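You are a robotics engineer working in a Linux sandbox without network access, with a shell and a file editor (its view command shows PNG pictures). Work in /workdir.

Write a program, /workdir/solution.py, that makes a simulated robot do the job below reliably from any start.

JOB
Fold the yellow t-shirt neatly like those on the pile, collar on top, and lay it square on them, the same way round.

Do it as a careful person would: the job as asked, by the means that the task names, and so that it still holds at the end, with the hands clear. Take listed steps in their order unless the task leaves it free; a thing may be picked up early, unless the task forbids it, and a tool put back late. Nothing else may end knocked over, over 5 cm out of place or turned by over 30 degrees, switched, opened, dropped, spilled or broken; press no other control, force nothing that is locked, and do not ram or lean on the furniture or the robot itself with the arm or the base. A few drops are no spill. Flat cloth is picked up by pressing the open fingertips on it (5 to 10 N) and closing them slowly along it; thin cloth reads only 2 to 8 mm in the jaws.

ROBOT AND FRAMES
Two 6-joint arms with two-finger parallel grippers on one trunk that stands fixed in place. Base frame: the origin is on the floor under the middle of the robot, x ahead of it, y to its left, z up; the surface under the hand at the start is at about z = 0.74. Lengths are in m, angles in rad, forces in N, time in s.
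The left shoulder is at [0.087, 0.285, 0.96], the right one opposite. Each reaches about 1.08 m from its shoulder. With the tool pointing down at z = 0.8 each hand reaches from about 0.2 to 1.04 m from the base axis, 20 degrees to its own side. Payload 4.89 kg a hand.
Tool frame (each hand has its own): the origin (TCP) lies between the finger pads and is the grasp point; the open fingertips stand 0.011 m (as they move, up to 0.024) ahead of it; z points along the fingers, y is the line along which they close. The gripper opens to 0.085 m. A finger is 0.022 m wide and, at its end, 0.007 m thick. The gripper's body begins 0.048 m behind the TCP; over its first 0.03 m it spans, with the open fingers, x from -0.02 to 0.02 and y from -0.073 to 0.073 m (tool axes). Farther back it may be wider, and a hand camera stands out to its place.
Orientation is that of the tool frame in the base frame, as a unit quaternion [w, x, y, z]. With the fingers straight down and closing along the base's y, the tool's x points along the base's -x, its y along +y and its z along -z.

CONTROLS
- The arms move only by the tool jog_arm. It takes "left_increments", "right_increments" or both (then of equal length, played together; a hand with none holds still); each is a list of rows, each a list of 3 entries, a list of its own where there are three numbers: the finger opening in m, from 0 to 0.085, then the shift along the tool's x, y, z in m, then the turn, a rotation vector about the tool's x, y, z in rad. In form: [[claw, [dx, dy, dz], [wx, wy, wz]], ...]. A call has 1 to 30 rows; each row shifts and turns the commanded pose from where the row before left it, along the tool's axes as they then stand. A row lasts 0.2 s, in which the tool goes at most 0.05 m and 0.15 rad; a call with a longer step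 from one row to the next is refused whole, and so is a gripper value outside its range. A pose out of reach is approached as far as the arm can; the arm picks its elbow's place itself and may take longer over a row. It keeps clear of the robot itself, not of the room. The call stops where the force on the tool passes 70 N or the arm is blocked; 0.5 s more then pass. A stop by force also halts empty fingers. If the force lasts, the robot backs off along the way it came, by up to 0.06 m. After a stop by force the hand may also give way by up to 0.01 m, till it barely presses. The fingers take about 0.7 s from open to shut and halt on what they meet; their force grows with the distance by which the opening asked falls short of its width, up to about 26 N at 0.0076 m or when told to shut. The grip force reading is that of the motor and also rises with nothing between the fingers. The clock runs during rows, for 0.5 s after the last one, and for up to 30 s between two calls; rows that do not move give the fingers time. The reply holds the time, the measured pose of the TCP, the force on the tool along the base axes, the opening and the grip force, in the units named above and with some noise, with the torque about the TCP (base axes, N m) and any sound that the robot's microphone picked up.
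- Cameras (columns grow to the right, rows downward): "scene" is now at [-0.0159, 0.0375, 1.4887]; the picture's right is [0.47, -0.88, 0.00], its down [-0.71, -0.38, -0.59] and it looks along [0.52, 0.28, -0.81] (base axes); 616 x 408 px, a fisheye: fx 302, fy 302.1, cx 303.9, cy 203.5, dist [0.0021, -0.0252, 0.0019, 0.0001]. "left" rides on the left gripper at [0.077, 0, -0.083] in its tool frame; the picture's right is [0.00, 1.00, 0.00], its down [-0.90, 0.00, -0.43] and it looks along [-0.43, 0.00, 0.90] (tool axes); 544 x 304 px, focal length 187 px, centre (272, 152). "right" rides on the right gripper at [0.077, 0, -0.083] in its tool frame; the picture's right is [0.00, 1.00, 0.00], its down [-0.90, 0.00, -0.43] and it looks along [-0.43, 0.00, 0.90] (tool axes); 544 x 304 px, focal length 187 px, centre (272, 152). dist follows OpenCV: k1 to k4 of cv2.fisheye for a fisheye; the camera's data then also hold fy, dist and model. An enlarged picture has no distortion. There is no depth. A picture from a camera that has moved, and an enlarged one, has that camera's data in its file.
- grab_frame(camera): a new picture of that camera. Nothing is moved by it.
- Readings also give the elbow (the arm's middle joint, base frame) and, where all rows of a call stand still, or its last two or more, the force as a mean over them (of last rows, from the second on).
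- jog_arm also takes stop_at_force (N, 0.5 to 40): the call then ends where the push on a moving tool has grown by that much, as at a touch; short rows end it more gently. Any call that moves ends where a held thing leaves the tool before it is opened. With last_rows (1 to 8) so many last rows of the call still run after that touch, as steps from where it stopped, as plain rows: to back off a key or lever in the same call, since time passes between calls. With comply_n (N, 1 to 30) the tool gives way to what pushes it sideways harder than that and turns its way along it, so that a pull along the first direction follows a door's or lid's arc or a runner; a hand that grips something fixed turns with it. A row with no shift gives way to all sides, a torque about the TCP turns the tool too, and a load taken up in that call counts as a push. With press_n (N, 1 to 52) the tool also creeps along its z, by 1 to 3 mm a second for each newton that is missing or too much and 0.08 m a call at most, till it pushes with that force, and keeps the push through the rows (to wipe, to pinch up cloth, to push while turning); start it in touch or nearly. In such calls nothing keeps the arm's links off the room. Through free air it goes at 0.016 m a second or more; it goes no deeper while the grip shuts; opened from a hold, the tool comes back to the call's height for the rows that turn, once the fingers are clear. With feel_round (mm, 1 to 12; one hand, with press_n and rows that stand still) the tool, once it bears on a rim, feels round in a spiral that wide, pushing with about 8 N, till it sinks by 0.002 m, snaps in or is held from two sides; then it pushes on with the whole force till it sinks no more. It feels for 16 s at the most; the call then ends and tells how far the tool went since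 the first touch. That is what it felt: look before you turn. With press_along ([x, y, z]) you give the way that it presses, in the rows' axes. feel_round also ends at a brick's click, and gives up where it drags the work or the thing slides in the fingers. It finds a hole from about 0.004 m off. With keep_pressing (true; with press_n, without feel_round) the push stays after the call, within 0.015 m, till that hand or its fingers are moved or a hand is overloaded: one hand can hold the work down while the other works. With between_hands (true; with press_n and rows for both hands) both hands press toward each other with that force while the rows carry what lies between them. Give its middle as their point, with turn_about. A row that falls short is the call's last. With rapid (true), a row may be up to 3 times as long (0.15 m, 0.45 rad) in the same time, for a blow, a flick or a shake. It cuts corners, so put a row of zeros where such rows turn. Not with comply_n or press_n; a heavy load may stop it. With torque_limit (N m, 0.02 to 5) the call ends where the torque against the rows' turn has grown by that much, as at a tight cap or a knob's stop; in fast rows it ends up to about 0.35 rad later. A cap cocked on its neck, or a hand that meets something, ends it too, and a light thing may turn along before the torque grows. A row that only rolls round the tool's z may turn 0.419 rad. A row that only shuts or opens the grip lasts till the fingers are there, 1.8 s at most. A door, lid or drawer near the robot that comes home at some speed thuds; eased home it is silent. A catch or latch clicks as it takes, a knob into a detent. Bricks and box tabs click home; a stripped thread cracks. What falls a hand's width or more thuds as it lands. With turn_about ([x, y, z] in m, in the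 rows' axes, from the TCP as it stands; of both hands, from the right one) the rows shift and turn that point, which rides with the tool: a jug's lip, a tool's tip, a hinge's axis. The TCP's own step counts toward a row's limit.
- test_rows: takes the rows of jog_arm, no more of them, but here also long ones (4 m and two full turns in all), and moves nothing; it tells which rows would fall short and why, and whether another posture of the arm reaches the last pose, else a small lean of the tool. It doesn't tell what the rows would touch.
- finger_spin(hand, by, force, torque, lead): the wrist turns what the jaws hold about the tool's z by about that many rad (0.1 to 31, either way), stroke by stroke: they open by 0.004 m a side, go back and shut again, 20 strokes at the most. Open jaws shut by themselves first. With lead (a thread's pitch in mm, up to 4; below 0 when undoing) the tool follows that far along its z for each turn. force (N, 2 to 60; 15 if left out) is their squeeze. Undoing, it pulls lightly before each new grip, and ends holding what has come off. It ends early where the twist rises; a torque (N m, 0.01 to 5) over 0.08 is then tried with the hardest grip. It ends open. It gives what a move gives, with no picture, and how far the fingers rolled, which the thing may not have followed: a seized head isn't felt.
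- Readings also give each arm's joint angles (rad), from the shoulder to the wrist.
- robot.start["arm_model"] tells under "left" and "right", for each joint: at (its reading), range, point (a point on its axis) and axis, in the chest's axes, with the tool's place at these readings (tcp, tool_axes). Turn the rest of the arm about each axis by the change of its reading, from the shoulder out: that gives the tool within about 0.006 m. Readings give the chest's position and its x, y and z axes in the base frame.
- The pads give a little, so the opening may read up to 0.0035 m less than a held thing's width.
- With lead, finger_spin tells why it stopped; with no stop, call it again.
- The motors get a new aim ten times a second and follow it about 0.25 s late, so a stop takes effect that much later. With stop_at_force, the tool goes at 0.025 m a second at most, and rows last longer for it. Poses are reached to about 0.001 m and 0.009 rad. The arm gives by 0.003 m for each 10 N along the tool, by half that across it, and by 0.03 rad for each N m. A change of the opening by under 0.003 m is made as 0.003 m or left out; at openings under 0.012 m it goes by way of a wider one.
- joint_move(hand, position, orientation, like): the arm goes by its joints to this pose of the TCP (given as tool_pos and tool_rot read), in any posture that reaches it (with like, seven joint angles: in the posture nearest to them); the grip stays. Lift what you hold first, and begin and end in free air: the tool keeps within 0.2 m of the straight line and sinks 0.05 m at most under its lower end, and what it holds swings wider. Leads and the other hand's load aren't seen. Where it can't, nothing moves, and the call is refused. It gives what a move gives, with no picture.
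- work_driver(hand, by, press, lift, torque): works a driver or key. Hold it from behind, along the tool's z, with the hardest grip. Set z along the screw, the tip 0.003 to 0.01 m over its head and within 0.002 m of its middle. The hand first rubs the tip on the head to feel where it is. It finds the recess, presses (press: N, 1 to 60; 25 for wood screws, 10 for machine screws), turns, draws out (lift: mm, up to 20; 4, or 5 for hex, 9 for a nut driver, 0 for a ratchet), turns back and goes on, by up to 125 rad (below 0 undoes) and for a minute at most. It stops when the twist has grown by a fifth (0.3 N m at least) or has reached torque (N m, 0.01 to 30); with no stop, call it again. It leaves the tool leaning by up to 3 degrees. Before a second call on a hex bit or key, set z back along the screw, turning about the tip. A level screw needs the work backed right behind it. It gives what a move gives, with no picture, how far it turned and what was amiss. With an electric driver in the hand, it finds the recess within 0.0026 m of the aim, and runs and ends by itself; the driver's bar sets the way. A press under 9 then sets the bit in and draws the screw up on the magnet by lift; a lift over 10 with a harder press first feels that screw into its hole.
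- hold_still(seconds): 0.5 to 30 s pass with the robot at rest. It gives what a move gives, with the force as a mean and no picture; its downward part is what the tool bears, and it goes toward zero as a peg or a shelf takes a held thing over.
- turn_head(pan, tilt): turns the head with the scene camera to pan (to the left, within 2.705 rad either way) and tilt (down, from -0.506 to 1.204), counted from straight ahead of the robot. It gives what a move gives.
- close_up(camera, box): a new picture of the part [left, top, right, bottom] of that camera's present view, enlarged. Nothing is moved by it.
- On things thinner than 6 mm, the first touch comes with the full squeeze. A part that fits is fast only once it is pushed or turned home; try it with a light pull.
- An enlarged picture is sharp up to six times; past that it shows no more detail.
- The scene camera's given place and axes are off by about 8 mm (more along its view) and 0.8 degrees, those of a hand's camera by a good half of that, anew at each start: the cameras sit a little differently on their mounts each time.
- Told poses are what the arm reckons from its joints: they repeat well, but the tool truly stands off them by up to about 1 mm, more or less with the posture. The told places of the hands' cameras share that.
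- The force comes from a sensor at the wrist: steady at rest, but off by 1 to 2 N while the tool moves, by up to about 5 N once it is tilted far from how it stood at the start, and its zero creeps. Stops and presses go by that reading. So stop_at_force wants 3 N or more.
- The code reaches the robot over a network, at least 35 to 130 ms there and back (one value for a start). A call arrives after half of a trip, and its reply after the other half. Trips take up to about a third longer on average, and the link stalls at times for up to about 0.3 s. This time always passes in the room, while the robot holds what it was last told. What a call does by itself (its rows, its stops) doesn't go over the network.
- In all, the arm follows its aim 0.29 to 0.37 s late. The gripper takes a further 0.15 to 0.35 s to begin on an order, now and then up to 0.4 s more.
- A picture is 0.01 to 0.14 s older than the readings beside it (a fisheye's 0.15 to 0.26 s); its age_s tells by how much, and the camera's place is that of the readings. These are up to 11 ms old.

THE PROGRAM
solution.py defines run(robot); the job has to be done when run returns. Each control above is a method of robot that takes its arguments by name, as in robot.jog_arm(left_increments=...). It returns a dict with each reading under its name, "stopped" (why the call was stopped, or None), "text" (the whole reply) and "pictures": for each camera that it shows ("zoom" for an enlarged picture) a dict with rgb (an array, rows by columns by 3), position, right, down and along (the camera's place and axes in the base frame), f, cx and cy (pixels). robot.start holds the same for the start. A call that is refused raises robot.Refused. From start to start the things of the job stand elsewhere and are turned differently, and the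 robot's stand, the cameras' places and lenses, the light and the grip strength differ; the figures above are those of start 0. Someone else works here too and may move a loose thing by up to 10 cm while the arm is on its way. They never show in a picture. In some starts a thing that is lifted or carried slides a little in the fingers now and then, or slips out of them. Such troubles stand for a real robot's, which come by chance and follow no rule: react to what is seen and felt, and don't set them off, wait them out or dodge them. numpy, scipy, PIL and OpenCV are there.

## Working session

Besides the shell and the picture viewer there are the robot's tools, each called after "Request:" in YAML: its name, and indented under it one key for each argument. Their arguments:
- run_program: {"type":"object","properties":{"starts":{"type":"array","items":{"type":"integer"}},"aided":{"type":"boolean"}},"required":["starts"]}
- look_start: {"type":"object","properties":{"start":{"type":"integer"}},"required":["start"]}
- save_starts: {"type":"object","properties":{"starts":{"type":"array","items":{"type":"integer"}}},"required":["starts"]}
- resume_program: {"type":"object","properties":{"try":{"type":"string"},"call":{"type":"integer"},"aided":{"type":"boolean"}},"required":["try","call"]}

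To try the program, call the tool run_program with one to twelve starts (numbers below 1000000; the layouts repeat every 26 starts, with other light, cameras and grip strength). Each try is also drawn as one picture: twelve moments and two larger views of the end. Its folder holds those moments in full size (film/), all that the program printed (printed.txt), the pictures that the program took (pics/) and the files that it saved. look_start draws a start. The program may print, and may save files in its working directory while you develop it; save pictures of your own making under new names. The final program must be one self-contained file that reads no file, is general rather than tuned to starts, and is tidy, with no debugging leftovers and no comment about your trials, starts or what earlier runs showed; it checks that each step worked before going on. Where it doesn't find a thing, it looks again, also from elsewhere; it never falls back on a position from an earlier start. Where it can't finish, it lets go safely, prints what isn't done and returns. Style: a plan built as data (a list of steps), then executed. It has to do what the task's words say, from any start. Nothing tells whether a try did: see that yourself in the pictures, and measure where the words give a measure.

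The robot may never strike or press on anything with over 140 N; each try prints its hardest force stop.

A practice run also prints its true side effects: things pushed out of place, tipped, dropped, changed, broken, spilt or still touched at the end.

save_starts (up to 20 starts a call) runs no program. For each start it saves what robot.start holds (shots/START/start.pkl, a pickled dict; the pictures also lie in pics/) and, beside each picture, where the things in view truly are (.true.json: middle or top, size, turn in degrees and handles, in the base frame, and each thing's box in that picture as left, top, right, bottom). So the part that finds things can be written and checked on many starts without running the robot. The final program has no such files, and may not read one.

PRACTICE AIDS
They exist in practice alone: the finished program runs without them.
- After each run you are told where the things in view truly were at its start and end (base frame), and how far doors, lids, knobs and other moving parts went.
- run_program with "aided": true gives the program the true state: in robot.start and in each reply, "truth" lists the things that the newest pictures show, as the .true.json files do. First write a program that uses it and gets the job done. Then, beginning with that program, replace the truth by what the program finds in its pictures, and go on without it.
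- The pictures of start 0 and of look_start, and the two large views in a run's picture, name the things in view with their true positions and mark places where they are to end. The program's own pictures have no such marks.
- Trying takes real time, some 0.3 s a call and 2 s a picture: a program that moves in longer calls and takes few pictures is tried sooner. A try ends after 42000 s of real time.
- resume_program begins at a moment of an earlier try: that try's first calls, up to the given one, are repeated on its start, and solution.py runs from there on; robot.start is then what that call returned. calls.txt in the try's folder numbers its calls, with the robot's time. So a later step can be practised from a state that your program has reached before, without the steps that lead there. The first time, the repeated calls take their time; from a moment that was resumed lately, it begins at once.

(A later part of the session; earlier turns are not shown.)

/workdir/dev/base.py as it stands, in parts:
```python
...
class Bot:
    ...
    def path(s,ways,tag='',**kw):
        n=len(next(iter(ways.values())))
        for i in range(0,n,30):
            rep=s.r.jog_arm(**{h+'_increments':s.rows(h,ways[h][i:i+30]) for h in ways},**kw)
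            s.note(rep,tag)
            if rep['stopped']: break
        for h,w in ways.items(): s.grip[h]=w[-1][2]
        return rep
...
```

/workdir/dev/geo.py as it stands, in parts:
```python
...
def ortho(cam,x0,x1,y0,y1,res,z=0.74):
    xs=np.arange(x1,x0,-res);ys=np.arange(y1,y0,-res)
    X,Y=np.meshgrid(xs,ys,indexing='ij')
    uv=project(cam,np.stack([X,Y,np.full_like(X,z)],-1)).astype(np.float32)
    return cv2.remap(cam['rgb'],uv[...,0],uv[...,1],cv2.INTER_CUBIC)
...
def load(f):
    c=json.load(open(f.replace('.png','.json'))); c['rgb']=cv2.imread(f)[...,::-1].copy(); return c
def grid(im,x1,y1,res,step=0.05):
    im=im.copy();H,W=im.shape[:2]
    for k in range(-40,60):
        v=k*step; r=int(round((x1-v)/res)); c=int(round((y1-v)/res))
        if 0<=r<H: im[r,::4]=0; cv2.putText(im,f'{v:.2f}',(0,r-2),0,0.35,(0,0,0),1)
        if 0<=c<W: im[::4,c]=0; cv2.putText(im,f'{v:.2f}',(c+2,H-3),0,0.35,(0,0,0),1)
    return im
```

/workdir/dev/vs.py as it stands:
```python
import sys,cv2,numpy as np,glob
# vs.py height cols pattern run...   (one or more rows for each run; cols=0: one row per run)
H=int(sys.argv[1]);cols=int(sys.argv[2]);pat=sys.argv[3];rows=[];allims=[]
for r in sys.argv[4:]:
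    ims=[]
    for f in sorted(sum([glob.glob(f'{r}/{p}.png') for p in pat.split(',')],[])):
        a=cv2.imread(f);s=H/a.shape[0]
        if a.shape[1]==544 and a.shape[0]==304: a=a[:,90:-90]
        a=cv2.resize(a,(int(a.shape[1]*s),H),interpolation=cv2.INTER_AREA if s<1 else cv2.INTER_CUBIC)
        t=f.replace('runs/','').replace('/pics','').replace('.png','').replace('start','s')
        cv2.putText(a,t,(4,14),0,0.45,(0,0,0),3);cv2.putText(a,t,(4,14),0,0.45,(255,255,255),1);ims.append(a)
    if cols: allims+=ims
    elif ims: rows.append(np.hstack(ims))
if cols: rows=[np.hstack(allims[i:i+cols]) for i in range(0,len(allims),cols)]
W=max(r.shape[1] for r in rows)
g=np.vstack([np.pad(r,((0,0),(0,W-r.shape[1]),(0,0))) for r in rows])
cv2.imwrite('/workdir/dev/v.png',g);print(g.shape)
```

```bash
cd /workdir; cat runs/009_start29/solution.py; echo ------------; cat runs/010_start29/solution.py; echo -----------; cat runs/008_start29/solution.py
```

```text
exec(open('/workdir/dev/x.py').read())
def fold_track(p,toward,reach,op,end_h=0.014,tilt=0.0,rise=0.7):
    """pinch at p, carry over a line `reach` away in direction toward"""
    y=jaw_yaw(toward)
    t=[pose(p,0.10,y,opening=op),pose(p,0.015,y,opening=op),pose(p,0.001,y,opening=op),pose(p,0.001,y)]
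    for f in(0.2,0.4,0.6,0.8,1):
        t.append(pose(p+toward*reach*(1-np.cos(f*np.pi)),0.003+end_h*f+rise*reach*np.sin(f*np.pi),y,-toward*tilt*f))
    e=p+2*reach*toward
    t+=[pose(e,end_h+0.003,y,-toward*tilt,0.02),pose(e+0.025*toward,end_h+0.018,y,-toward*tilt,0.02),pose(e+0.025*toward,0.12,y,opening=0.02)]
    return t
def run(robot):
    robot=Spy(robot); arms=Arms(robot)
    c=np.array([0.6,-0.02])
    O=top(robot,arms,'one',c)
    k=(O[:,0]>0.42)&(O[:,0]<0.77)&(O[:,1]>0.03); a=np.polyfit(O[k,0],O[k,1],1)
    u=unit([1,a[0]]); v=left_of(u); o=np.array([0.38,np.polyval(a,0.38)])-0.09*v
    U,W=(O-o)@u,(O-o)@v
    edge=lambda uu:np.max(-W[abs(U-uu)<0.006])
    F=0.088
    act(arms,[fold_track(o+uu*u-(edge(uu)-0.012)*v,v,edge(uu)-0.012-F,0.03) for uu in(0.03,0.335)])
    O=top(robot,arms,'two',c,z=0.75)
    U,W=(O-o)@u,(O-o)@v; L=U.max(); u0=np.median(U[(abs(W)<0.06)&(U<0.1)]); log('L',L,u0,W.min(),W.max())
    mid=(np.median(W[(W>0.05)&(U>0.3)&(U<0.38)])+np.median(W[(W<-0.05)&(U>0.3)&(U<0.38)]))/2
    tr=[]
    for s in(1,-1):
        l=mid+s*0.068; ua=np.max(U[abs(W-l)<0.006])-0.016; ue=u0+(L-ua)-0.003
        P=lambda a:o+a*u+l*v; y=jaw_yaw(u); r=(ua-ue)/2
        tr.append([pose(P(ua),0.1,y,opening=0.04),pose(P(ua),0.02,y,opening=0.04),pose(P(ua),0.002,y,opening=0.04),pose(P(ua),0.002,y),
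          pose(P(ua-0.02),0.05,y),pose(P(ua-0.75*r),0.85*r,y),pose(P(ua-1.15*r),0.9*r,y,0.2*u),pose(P(ue+0.04),0.085,y,0.6*u),pose(P(ue),0.028,y,0.8*u),
          pose(P(ue),0.028,y,0.8*u,0.025),pose(P(ue-0.035),0.035,y,0.8*u,0.025),pose(P(ue-0.035),0.13,y,opening=0.025)])
    act(arms,tr,[7],lambda j,opt:shot(robot,'halfway',[0.55,0,0.8]))
    O=top(robot,arms,'half',[0.52,-0.02],z=0.755,half=0.2)
    U,W=(O-o)@u,(O-o)@v
    K=o+u*np.median(U[(U>U.max()-0.03)&(W>0)&(W<0.06)])+v*np.median(W[(W>0.05)&(U>U.max()-0.1)&(U<U.max()-0.02)])
    d=unit(0.11*u+0.09*v); g=K-0.028*d; log('K',K,g)
    pc=np.array([0.545,-0.665]); pu=along(np.radians(1)); pv=left_of(pu)
    de=-unit(0.11*pu+0.09*pv); ge=pc-0.11*pu-0.09*pv-0.028*de
    ell=0.18
    A0,A1=g-ell*d,ge-ell*de
    s=np.linspace(0,1,200)[:,None]; B=[A0,A0+0.50*d,A1-0.42*de,A1]
    A=(1-s)**3*B[0]+3*s*(1-s)**2*B[1]+3*s*s*(1-s)*B[2]+s**3*B[3]
    Tn=np.gradient(A,axis=0); Tn/=np.linalg.norm(Tn,axis=1)[:,None]; G=A+ell*Tn
    hd=np.unwrap(np.arctan2(Tn[:,1],Tn[:,0])); S=np.r_[0,np.cumsum(np.linalg.norm(np.diff(G,axis=0),axis=1))]
    a=0.9; op=0.045; h=0.001+(op/2+0.007)*np.sin(a)-0.002*np.cos(a); y=hd[0]-np.pi/2
    t=[pose(g+0.05*d,0.12,y,-a*d,op),pose(g+0.05*d,h,y,-a*d,op),pose(g+0.025*d,h,y,-a*d,op),pose(g,h,y,-a*d,op),pose(g,h,y,-a*d)]
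    cuts=[4,5]; marks=[0.45,0.27,0.15]
    for left in np.linspace(S[-1],0,int(S[-1]/0.04))[1:]:
        i=min(199,np.searchsorted(S,S[-1]-left))
        t.append(pose(G[i],np.interp(left,[0,0.06,0.30,0.40],[0.058,0.08,0.08,0.025]),hd[i]-np.pi/2,-a*Tn[i]))
        if marks and left<marks[0]: marks.pop(0); cuts.append(len(t))
    cuts.append(len(t)); y=hd[-1]-np.pi/2
    t+=[pose(ge,0.062,y,-a*de,0.03),pose(ge+0.045*de,0.062,y,-a*de,0.03),pose(ge+0.045*de,0.16,y,opening=0.03)]
    log(np.array(t))
    def hook(j,opt):
        p=arms.at['right']
        if j==cuts[2]: robot.turn_head(pan=-0.45,tilt=0.8)
        save(f'drag{j}',robot.grab_frame(camera='right')['pictures']['right']['rgb'])
        if j>5: shot(robot,f'drag{j}s',p[:3]+0.1*np.append(unit(p[4:6]),0))
    act(arms,[t],cuts,hook,('right',))
    top(robot,arms,'pile',pc,'right',z=0.79,half=0.2)
------------
exec(open('/workdir/dev/x.py').read())
def run(robot):
    robot=Spy(robot); arms=Arms(robot)
    c=np.array([0.6,-0.02])
    O=top(robot,arms,'two',c,z=0.75)
    k=(O[:,0]>0.42)&(O[:,0]<0.77); a=(np.polyfit(*O[k&(O[:,1]>0.03)].T,1)+np.polyfit(*O[k&(O[:,1]<-0.03)].T,1))/2
    u=unit([1,a[0]]); v=left_of(u); o=np.array([0.38,np.polyval(a,0.38)])
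    U,W=(O-o)@u,(O-o)@v; L=U.max(); u0=np.median(U[(abs(W)<0.06)&(U<0.1)]); log('L',L,u0,W.min(),W.max())
    tr=[]
    for s in(1,-1):
        l=s*0.058; ua=u0+0.018; ue=L-0.02-0.018
        P=lambda a:o+a*u+l*v; y=jaw_yaw(u); r=(ue-ua)/2; b=-s*0.15*v
        tr.append([pose(P(ua),0.1,y,b,0.042),pose(P(ua),0.02,y,b,0.042),pose(P(ua),0.003,y,b,0.042),pose(P(ua),0.003,y,b),
          pose(P(ua+0.02),0.05,y,b),pose(P(ua+0.75*r),0.85*r,y,b),pose(P(ua+1.15*r),0.9*r,y,b),pose(P(ue-0.04),0.085,y,b-0.1*u),pose(P(ue),0.03,y,b-0.2*u),
          pose(P(ue),0.03,y,b-0.2*u,0.025),pose(P(ue+0.03),0.042,y,b-0.2*u,0.025),pose(P(ue+0.03),0.13,y,b,0.025)])
    act(arms,tr,[7],lambda j,opt:shot(robot,'halfway',[0.65,0,0.8]))
    O=top(robot,arms,'half',[0.68,-0.02],z=0.755,half=0.2)
    shot(robot,'half',[0.68,0,0.76],0.17)
    U,W=(O-o)@u,(O-o)@v
    mid=(np.median(W[(W>0.05)&(U<U.min()+0.1)&(U>U.min()+0.02)])+np.median(W[(W<-0.05)&(U<U.min()+0.1)&(U>U.min()+0.02)]))/2
    K=o+u*np.median(U[(U<U.min()+0.03)&(abs(W)<0.04)])+v*mid
    g=K+0.026*u; log('K',K,g,U.max()-U.min())
    pc=np.array([0.545,-0.665]); pu=along(np.radians(1)); ge=pc-(0.11-0.026)*pu
    a=0.9; op=0.05; h=0.001+(op/2+0.007)*np.sin(a)-0.002*np.cos(a); y=jaw_yaw(u); y2=y+wrap(bearing(pu)-bearing(u))-np.pi
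    t=[pose(g-0.05*u,0.12,y,a*u,op),pose(g-0.05*u,h,y,a*u,op),pose(g-0.025*u,h,y,a*u,op),pose(g,h,y,a*u,op),pose(g,h,y,a*u),
       pose(g+0.02*u,0.10,y,0.7*u),pose(g+0.08*u,0.19,y,0.3*u),pose(g+0.14*u,0.25,y),
       pose([0.74,-0.35],0.28,(y+y2)/2),pose(pc+0.17*pu,0.27,y2),
       pose(pc+0.11*pu,0.245,y2,0.1*pu),pose(pc+0.03*pu,0.18,y2,0.45*pu),
       pose(ge+0.04*pu,0.11,y2,0.8*pu),pose(ge,0.062,y2,a*pu),
       pose(ge,0.064,y2,a*pu,0.035),pose(ge-0.045*pu,0.064,y2,a*pu,0.035),pose(ge-0.045*pu,0.17,y2,0.5*pu,0.035)]
    cuts=[5,8,10,12,14]
    def hook(j,opt):
        p=arms.at['right']
        if j==10: robot.turn_head(pan=-0.55,tilt=0.8)
        save(f'drag{j}',robot.grab_frame(camera='right')['pictures']['right']['rgb'])
        if j>5: shot(robot,f'drag{j}s',p[:3]+[0.03,0,-0.07])
    act(arms,[t],cuts,hook,('right',))
    top(robot,arms,'pile',pc,'right',z=0.80,half=0.2)
    shot(robot,'end',[*pc,0.79],0.17)
-----------
import sys,os
sys.path.insert(0,'/workdir/dev')
from base import *
V={ # d, hem closing, opening, inset, fold tilt, half, transfer closing, transfer opening
3:(-1,'u',0.03,0.012,0.6,'hem','u',0.05),
29:(-1,'u',0.03,0.012,0.0,'collar','u',0.05),
55:(-1,'v',0.03,0.012,0.6,'hem','v',0.04),
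81:(-1,'v',0.04,0.012,0.6,'collar','v',0.04),
107:(1,'u',0.03,0.012,0.6,'hem','u',0.07),
133:(1,'v',0.03,0.012,0.3,'collar','u',0.07),
159:(-1,'d',0.04,0.008,0.6,'hem','u',0.035),
185:(1,'d',0.025,0.010,0.6,'collar','u',0.035),
211:(-1,'u',0.04,0.020,0.3,'hem','u',0.05),
237:(-1,'d',0.03,0.006,0.8,'collar','u',0.05)}
def seq(*ps): return {h:[p[h] for p in ps] for h in ps[0]}
def run(robot):
    d,hc,op,inset,ft,half,tc,top_=V[START()]
    b=Bot(robot)
    t=tee(robot.start); c=np.array(t['centre']); oc=np.array(t['own_corners'])
    robot.turn_head(pan=0.0,tilt=0.75)
    L=oc[2]; u=unit(at(L-c,0)); gl=L-0.005*u
    b.go(right=([0.55,-0.35,0.95],down(np.pi/2),0.04),left=(at(gl,0.9),down(ang(u)+np.pi),0.04))
    grab(b,{'left':(gl,down(ang(u)+np.pi))},0.04,0.002)
    Ln=0.45; RL,RR=down(-np.pi/2),down(np.pi/2)
    b.go(left=[(at(gl,1.0),),([0.6,-0.15,1.20],RL),([0.6,-0.15,TZ+Ln-0.03],),([0.6,-0.18+0.4*Ln,TZ+0.6*Ln],RL),([0.6,-0.18+1.0*Ln,0.80],RL)],tag='drag')
    b.zoom_at('scene',[0.6,0.05,0.76],100)
    oc=b.corners(); gr=oc[3]+0.012*ey
    grab(b,{'right':(gr,RR)},0.035,0.002)
    w=np.linalg.norm((b.pose['left'][0]-b.pose['right'][0])[:2])/2-0.005
    cy=-0.02
    def pair(x,z,w,RL,RR,g=None): return dict(left=T([x,cy+w,z],RL,g),right=T([x,cy-w,z],RR,g))
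    x0,x1=(0.45,0.76) if d<0 else (0.80,0.48)
    b.go(**seq(pair(0.6,0.95,w,RL,RR),pair(x0,TZ+0.33,w,RL,RR),pair(x0-d*0.08,TZ+0.24,w,RL,RR),pair(x1,TZ+0.03,w,RL,RR),pair(x1,TZ+0.03,w,RL,RR,0.04),pair(x1,0.9,w+0.02,RL,RR)),tag='sleeves')
    tp=top(b,[0.62,cy])
    oc=b.corners(); A,B=(oc[0],oc[1]) if oc[0,1]>oc[1,1] else (oc[1],oc[0])
    v=unit(at(A-B,0)); u=np.array([v[1],-v[0],0]); u*=np.sign(u@(np.array(b.tee['centre'])-A))
    g={}
    y0={'u':np.pi/2,'v':0,'d':np.pi/4*(-d)}[hc]
    if hc=='d' and d>0: y0=3*np.pi/4
    iu,iv={'u':(inset,0.014),'v':(0.014,inset),'d':(inset+0.004,inset+0.004)}[hc]
    for h,p in(('left',A),('right',B)):
        s=SIDE[h]; g[h]=(p+iu*u-s*iv*v,down(ang(v)-np.pi/2-s*y0))
    grab(b,g,op)
    w=np.linalg.norm((g['left'][0]-g['right'][0])[:2])/2+0.002
    RL,RR=down(-y0),down(y0); RLt,RRt=tip(RL,ex,0.7),tip(RR,ex,0.7)
    xe=0.41; Ln=0.41
    xm=(A[0]+B[0])/2
    b.go(**seq(pair(xm+u[0]*0.05,0.95,w,RL,RR),pair(xe+Ln+0.04,TZ+Ln+0.03,w,RLt,RRt)),tag='hemlift')
    b.zoom_at('scene',[xe+Ln,cy,1.0],110)
    b.go(**seq(pair(xe+Ln-0.04,TZ+Ln-0.04,w,RLt,RRt),pair(xe+0.17,TZ+0.17,w,RLt,RRt),pair(xe+0.04,TZ+0.04,w,RLt,RRt),pair(xe,TZ+0.016,w,RLt,RRt),pair(xe,TZ+0.016,w,RLt,RRt,0.025),pair(xe-0.04,TZ+0.04,w,RLt,RRt),pair(xe-0.04,0.88,w+0.02,RL,RR)),tag='hemlay')
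    tp=top(b,[0.62,cy])
    oc=b.corners(); o=at((oc[0]+oc[1])/2,0); u=unit(at(np.array(b.tee['neck'])-o,0)); v=np.array([-u[1],u[0],0])
    U,W=(tp.outline-o)@u,(tp.outline-o)@v; u0=np.median(U[(abs(W)<0.08)&(U<0.1)]); o=o+u0*u; U=U-u0; Ltot=U.max()
    log('length',Ltot,'width',W.min(),W.max())
    F=0.088
    for s in(1,-1):
        far,near=('left','right') if s>0 else ('right','left')
        k=np.argmax(np.where((U>0.24),s*W+0.3*U,-1)); uf=min(U[k]-0.015,0.36)
        edge=lambda uu:np.max(s*W[abs(U-uu)<0.006])
        pts={near:(0.035,edge(0.035)-inset),far:(uf,edge(uf)-inset)}
        log('side',s,pts)
        R=down(ang(u)); P=lambda a,l,z:at(o+a*u+s*l*v,TZ+z)
        grab(b,{h:(P(a,l,0),R) for h,(a,l) in pts.items()},op)
        st=[]
        for f in(0.2,0.4,0.6,0.8,1):
            st.append({h:T(P(a,F+(l-F)*np.cos(f*np.pi),0.003+0.013*f+0.7*(l-F)*np.sin(f*np.pi)),tip(R,s*v,ft*f)) for h,(a,l) in pts.items()})
        Rt=tip(R,s*v,ft)
        st.append({h:(None,None,0.02) for h in pts})
        st.append({h:T(P(a,2*F-l-0.025,0.035),Rt) for h,(a,l) in pts.items()})
        st.append({h:T(P(a,2*F-l-0.025,0.12),R) for h,(a,l) in pts.items()})
        b.go(**seq(*st),tag='side')
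        if s>0: b.zoom_at('scene',[0.62,cy,0.75],100)
    tp=top(b,[0.62,cy],zz=0.752)
    U,W=(tp.outline-o)@u,(tp.outline-o)@v
    uF=Ltot-0.222; P=lambda a,l,z:at(o+a*u+l*v,TZ+z)
    RR_={h:down(ang(u)-SIDE[h]*np.pi/2) for h in SIDE}; lat=0.066
    if half=='hem': ua={h:np.min(U[abs(W-SIDE[h]*lat)<0.008])+inset for h in SIDE}; sg=-1
    else: ua={h:np.max(U[abs(W-SIDE[h]*lat)<0.008])-inset for h in SIDE}; sg=1
    grab(b,{h:(P(ua[h],SIDE[h]*lat,0),RR_[h]) for h in SIDE},op+0.005,0.002)
    st=[]
    for f in(0.15,0.3,0.45,0.6,0.75,0.9,1):
        st.append({h:T(P(uF+(ua[h]-uF)*np.cos(f*np.pi),SIDE[h]*lat,0.004+0.024*f+0.65*abs(ua[h]-uF)*np.sin(f*np.pi)),tip(RR_[h],sg*u,0.8*f)) for h in SIDE})
    st.append({h:(None,None,0.025) for h in SIDE})
    st.append({h:T(P(2*uF-ua[h]-sg*0.035,SIDE[h]*lat,0.05),tip(RR_[h],sg*u,0.8)) for h in SIDE})
    st.append({h:T(P(2*uF-ua[h]-sg*0.035,SIDE[h]*(lat+0.03),0.14),RR_[h]) for h in SIDE})
    b.go(**seq(*st),tag='half')
    tp=top(b,[0.66,cy],'right',zz=0.756)
    U,W=(tp.outline-o)@u,(tp.outline-o)@v
    k=abs(W)<0.02
    ue=U[k].min()+0.012 if half=='hem' else U[k].max()-0.012
    if tc=='v': ue-=sg*0.005
    y=ang(u)-np.pi/2 if tc=='u' else ang(u)-np.pi*0.85
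    if tc=='v': y=ang(u)
    grab(b,{'right':(P(ue,0,0),down(y))},top_,0.003)
    pc=np.array([0.545,-0.665,0.782]); ph=np.radians(1); pu=np.array([np.cos(ph),np.sin(ph),0])
    turn=np.pi if tc=='u' else -np.pi
    y2=y+turn+ph-ang(u)
    gp=P(ue,0,0)
    b.go(right=[T(at(gp-sg*u*0.05,0.87),down(y)),T(at(gp-sg*u*0.2,1.0),down(y))],tag='tlift')
    b.zoom_at('scene',at(gp-sg*u*0.2,0.9),80)
    b.go(right=[T([0.65,-0.35,1.05],down((y+y2)/2)),T(at(pc+pu*0.13,1.04),down(y2))],tag='carry')
    b.r.turn_head(pan=-0.5,tilt=0.8); b.zoom_at('scene',at(pc+pu*0.13,0.92),80)
    R=down(y2); Rt=tip(R,pu,0.7)
    b.go(right=[T(at(pc+pu*0.07,0.97),R),T(at(pc-pu*0.03,0.87),tip(R,pu,0.4)),T(at(pc-pu*0.10,0.802),Rt),(None,None,0.035),T(at(pc-pu*0.145,0.81),Rt),T(at(pc-pu*0.15,0.95),R)],tag='place')
    b.go(right=([pc[0]+0.02,pc[1],1.08],down(0,-0.25),0.085)); b.pic('right'); b.zoom('right',[272-130,20,272+130,210])
    b.go(right=([pc[0]-0.02,pc[1]+0.22,0.86],down(-np.pi/2,0.6),0.085)); b.pic('right'); b.zoom('right',[272-130,20,272+130,210])
```

```bash
cd /workdir; ls runs/012_start0 runs/012_start0/pics runs/011_start0; cat runs/011_start0/solution.py; python dev/vs.py 300 6 'v*ortho' runs/012_start{0,2,4,5,6,8,10,12,14,16,19,21}; nproc
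```

```text
runs/011_start0:
calls.txt
film
film.png
log.txt
pics
printed.txt
solution.py

runs/012_start0:
calls.txt
film
film.png
log.txt
pics
printed.txt
solution.py
v01_heap.png
v02_orthos.png
v03_ortho.png
v04_orthos.png
v05_ortho.png

runs/012_start0/pics:
000_left.json
000_left.png
000_right.json
000_right.png
000_scene.json
000_scene.png
003_scene.json
003_scene.png
005_scene.json
005_scene.png
007_scene.json
007_scene.png
009_left.json
009_left.png
010_zoom.json
010_zoom.png
016_scene.json
016_scene.png
017_zoom.json
017_zoom.png
021_scene.json
021_scene.png
022_zoom.json
022_zoom.png
exec(open('/workdir/dev/x.py').read())
ST=[0,1,2,4,5,7,8,12,14,16,19,21]
def run(robot):
    k=ST.index(START()%26)
    robot=Spy(robot); arms=Arms(robot)
    arms.travel({})
    for pan in(0.65,-0.65,0):
        robot.turn_head(pan=pan,tilt=0.85); robot.grab_frame(camera='scene')
    t=robot.tee; c=np.array(t['centre'][:2]); L=np.array(t['own_corners'][2][:2])
    pc=np.array([v for n,v in robot.truth.items() if 'red' in n][0]['centre'][:2]); log(robot.truth)
    h='left' if pc[1]<0 else 'right'
    top(robot,arms,'heap',c,'left' if c[1]>0 else 'right',height=0.36,half=0.18)
    u=unit(L-c); d=unit(c-pc); d=along(np.round(bearing(d)/(np.pi/4))*np.pi/4)
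    across=k%2==0; shake=(k//2)%2; y0=[0,np.pi/2,np.pi][k//4]
    log('across',across,'shake',shake,'y0',y0)
    if across: g=L-0.005*u; y=jaw_yaw(left_of(u)); op=0.04
    else: g=L-0.014*u; y=jaw_yaw(u); op=0.035
    opt=act(arms,[[pose(g,0.14,y,opening=op),pose(g,0.02,y,opening=op),pose(g,0.001,y,opening=op),pose(g,0.001,y),pose(g-0.05*u,0.25,y)]],hands=(h,))
    yg=opt[h][-1][3]; base=yg+wrap(bearing(d)-bearing(u))
    m=c if c[0]<0.66 or abs(d[0])>0.3 else np.array([0.64 if pc[1]>0 else c[0]-0.06,c[1]])
    P=lambda s:m+(s-0.38)*d
    for i in range(2):
        yy=base+y0+i*np.pi; hd=Posture(h,pose(P(0.3),0.2,0)).heading; yy=hd+np.clip(wrap(yy-hd),-2.3,2.3)
        log('lay',i,'yaw off',round(wrap(yy-base),2))
        arms.move({h:[pose(P(0.2),0.48,(arms.at[h][3]+yy)/2),pose(P(0),0.56,yy)]})
        if shake:
            arms.move({h:[pose(P(0),z,yy) for z in(0.52,0.56,0.52,0.56)]},0.048)
        shot(robot,'hang',[*P(0),1.02],0.33)
        arms.move({h:[pose(P(0.10),0.47,yy),pose(P(0.36),0.22,yy),pose(P(0.58),0.05,yy)]})
        z=shot(robot,'lay',[*P(0.32),0.75],0.33); q=P(0.32); res=0.0014
        im=np.ascontiguousarray(ortho(z,q[0]-0.3,q[0]+0.3,q[1]-0.3,q[1]+0.3,res,0.75))
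        for j,p in enumerate(robot.tee['own_corners']):
            cv2.putText(im,str(j),(int((q[1]+0.3-p[1])/res)-4,int((q[0]+0.3-p[0])/res)+4),0,0.5,(255,0,0),2)
        cv2.putText(im,f"a{int(across)} s{shake} y{wrap(yy-base):.1f}",(5,40),0,0.7,(255,255,255),2)
        save('ortho',im)
(1200, 1800, 3)
2
```

View /workdir/dev/v.png

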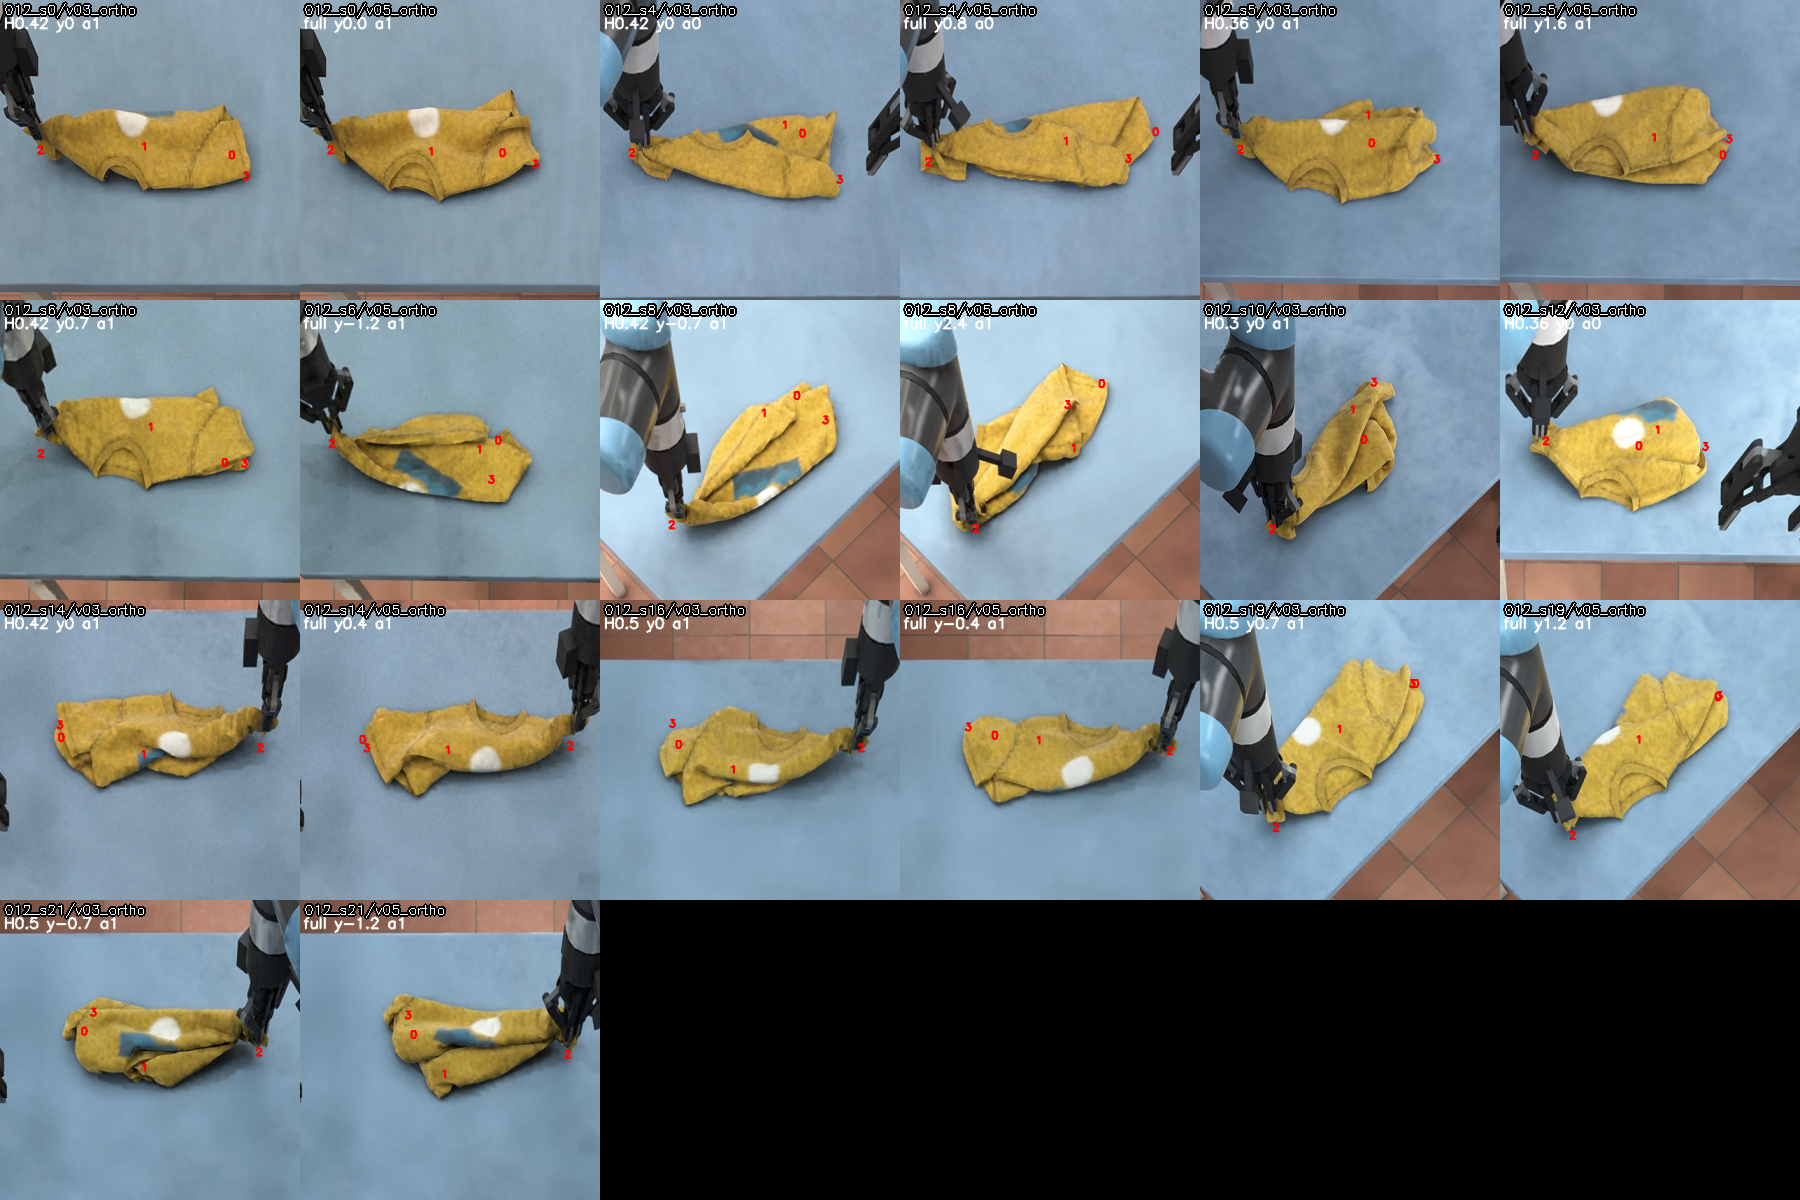

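```bash
cd /workdir; cat > dev/t1.py <<'E'
import sys; sys.path.insert(0,'dev')
from geo import *
ims=[]
for s in (0,2,4,5,6,8,10,12,14,16,19,21):
    c=load(f'runs/012_start{s}/pics/007_scene.png')
    ims.append(grid(ortho(c,0,1.4,-1.0,1.0,0.0045),1.4,1.0,0.0045,0.25))
g=np.vstack([np.hstack(ims[i:i+4]) for i in range(0,12,4)])
cv2.imwrite('dev/v.png',g[...,::-1])
E
python dev/t1.py
```

```text
(no output)
```

View /workdir/dev/v.png

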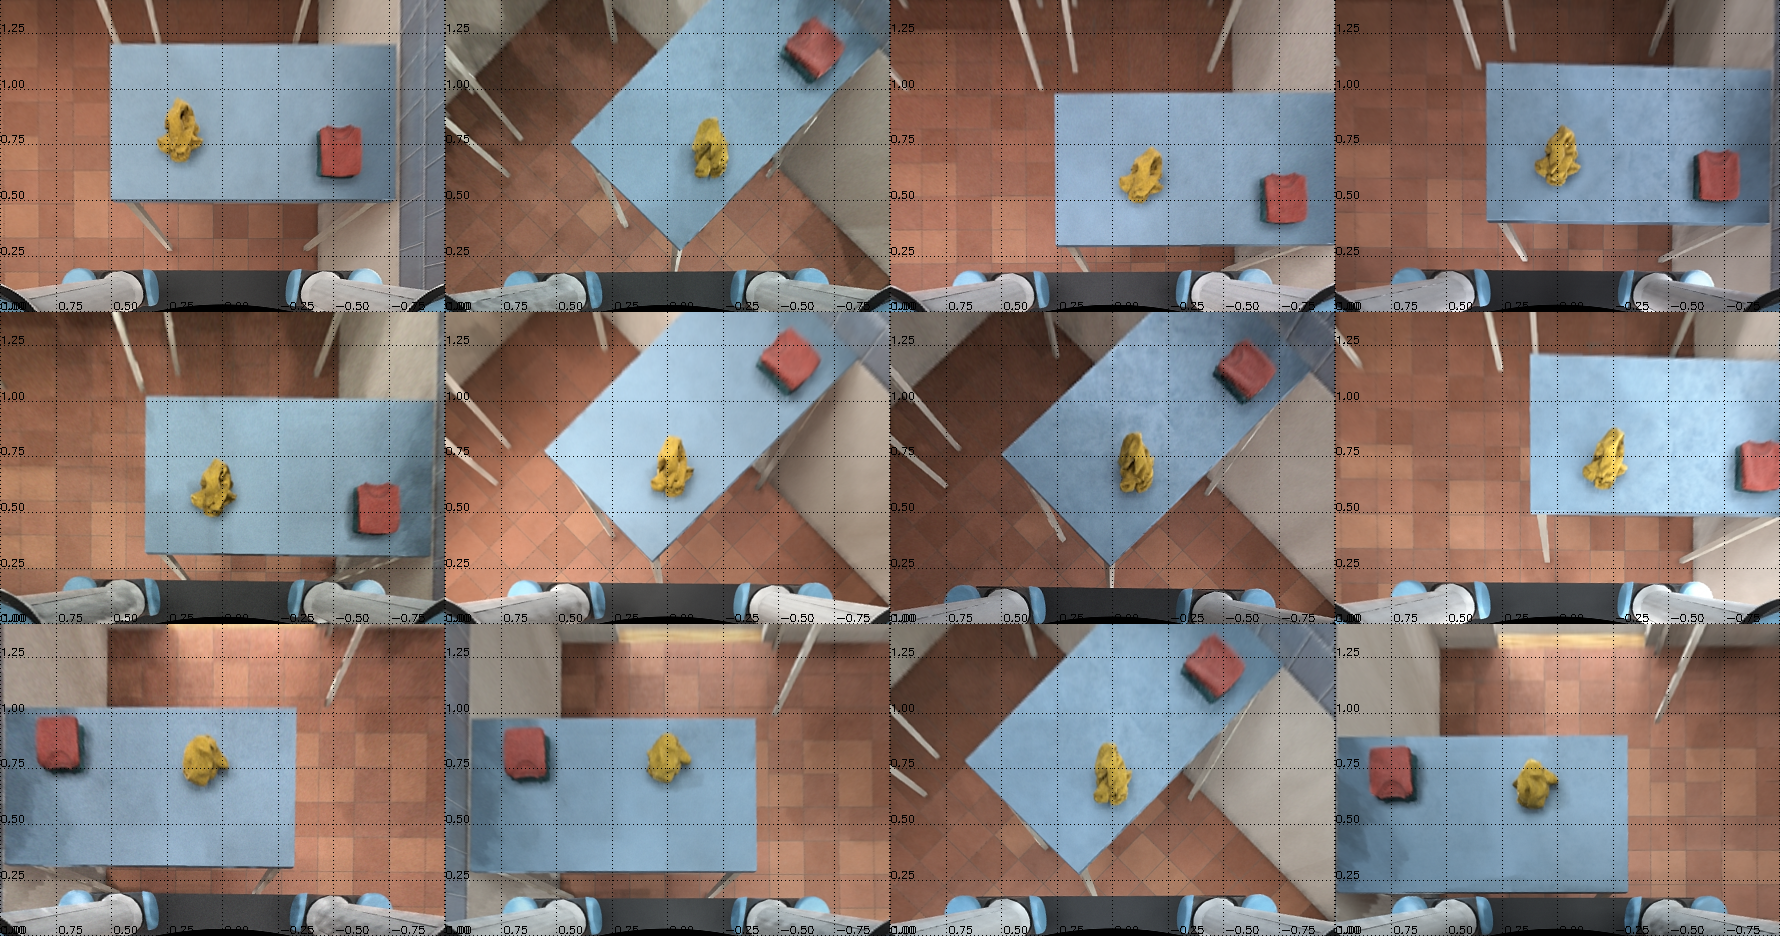

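```bash
cd /workdir; cat > dev/t2.py <<'E'
import sys,glob,json; sys.path.insert(0,'dev')
from geo import *
np.set_printoptions(precision=2,suppress=True,linewidth=200)
import matplotlib; matplotlib.use('Agg')
E
python -c "import matplotlib; print(matplotlib.__version__)"; ls shots/0 shots/0/pics; cat shots/0/pics/*scene.true.json | head -80; cat runs/012_start0/pics/010_zoom.json; cat runs/012_start0/calls.txt | cut -c1-150
```

```text
shots/0:
pics
start.pkl

shots/0/pics:
000_left.json
000_left.png
000_left.true.json
000_right.json
000_right.png
000_right.true.json
000_scene.json
000_scene.png
000_scene.true.json
{"time_s": 0.0, "things": [{"name": "yellow t-shirt", "centre": [0.766, 0.18, 0.774], "corners": [[0.664, 0.196, 0.743], [0.754, 0.087, 0.759], [0.86, 0.169, 0.793], [0.735, 0.287, 0.759]], "top_z": 0.855, "own_corners": [[0.749, 0.148, 0.741], [0.75, 0.207, 0.741], [0.722, 0.27, 0.741], [0.817, 0.136, 0.741]], "lies_open": 0.18, "neck": [0.763, 0.211, 0.803], "box": [341, 125, 396, 176]}]}{"position": [0.7186, 0.1822, 1.2191], "right": [-0.0033, 0.9998, -0.0228], "down": [0.9623, 0.0093, 0.2721], "along": [0.2722, -0.0211, -0.962], "f": 236.7, "cx": 272.0, "cy": 192.5, "age_s": 0.035}1 2.5 s jog_arm
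2 3.8 s turn_head
3 3.9 s grab_frame
4 5.9 s turn_head
5 6.0 s grab_frame
6 7.6 s turn_head
7 7.8 s grab_frame
8 10.6 s jog_arm
9 10.7 s grab_frame
10 10.8 s close_up
11 13.6 s jog_arm
12 22.9 s jog_arm
13 24.4 s jog_arm
14 24.6 s grab_frame
15 24.7 s close_up
16 31.5 s jog_arm
17 33.2 s jog_arm
18 33.3 s grab_frame
19 33.4 s close_upTraceback (most recent call last):
  File "<string>", line 1, in <module>
    import matplotlib; print(matplotlib.__version__)
    ^^^^^^^^^^^^^^^^^
ModuleNotFoundError: No module named 'matplotlib'
```

```bash
cd /workdir; python dev/vs.py 400 4 'v01_heap' runs/012_start{0,2,4,5,6,8,10,12,14,16,19,21}
```

```text
(1200, 1598, 3)
```

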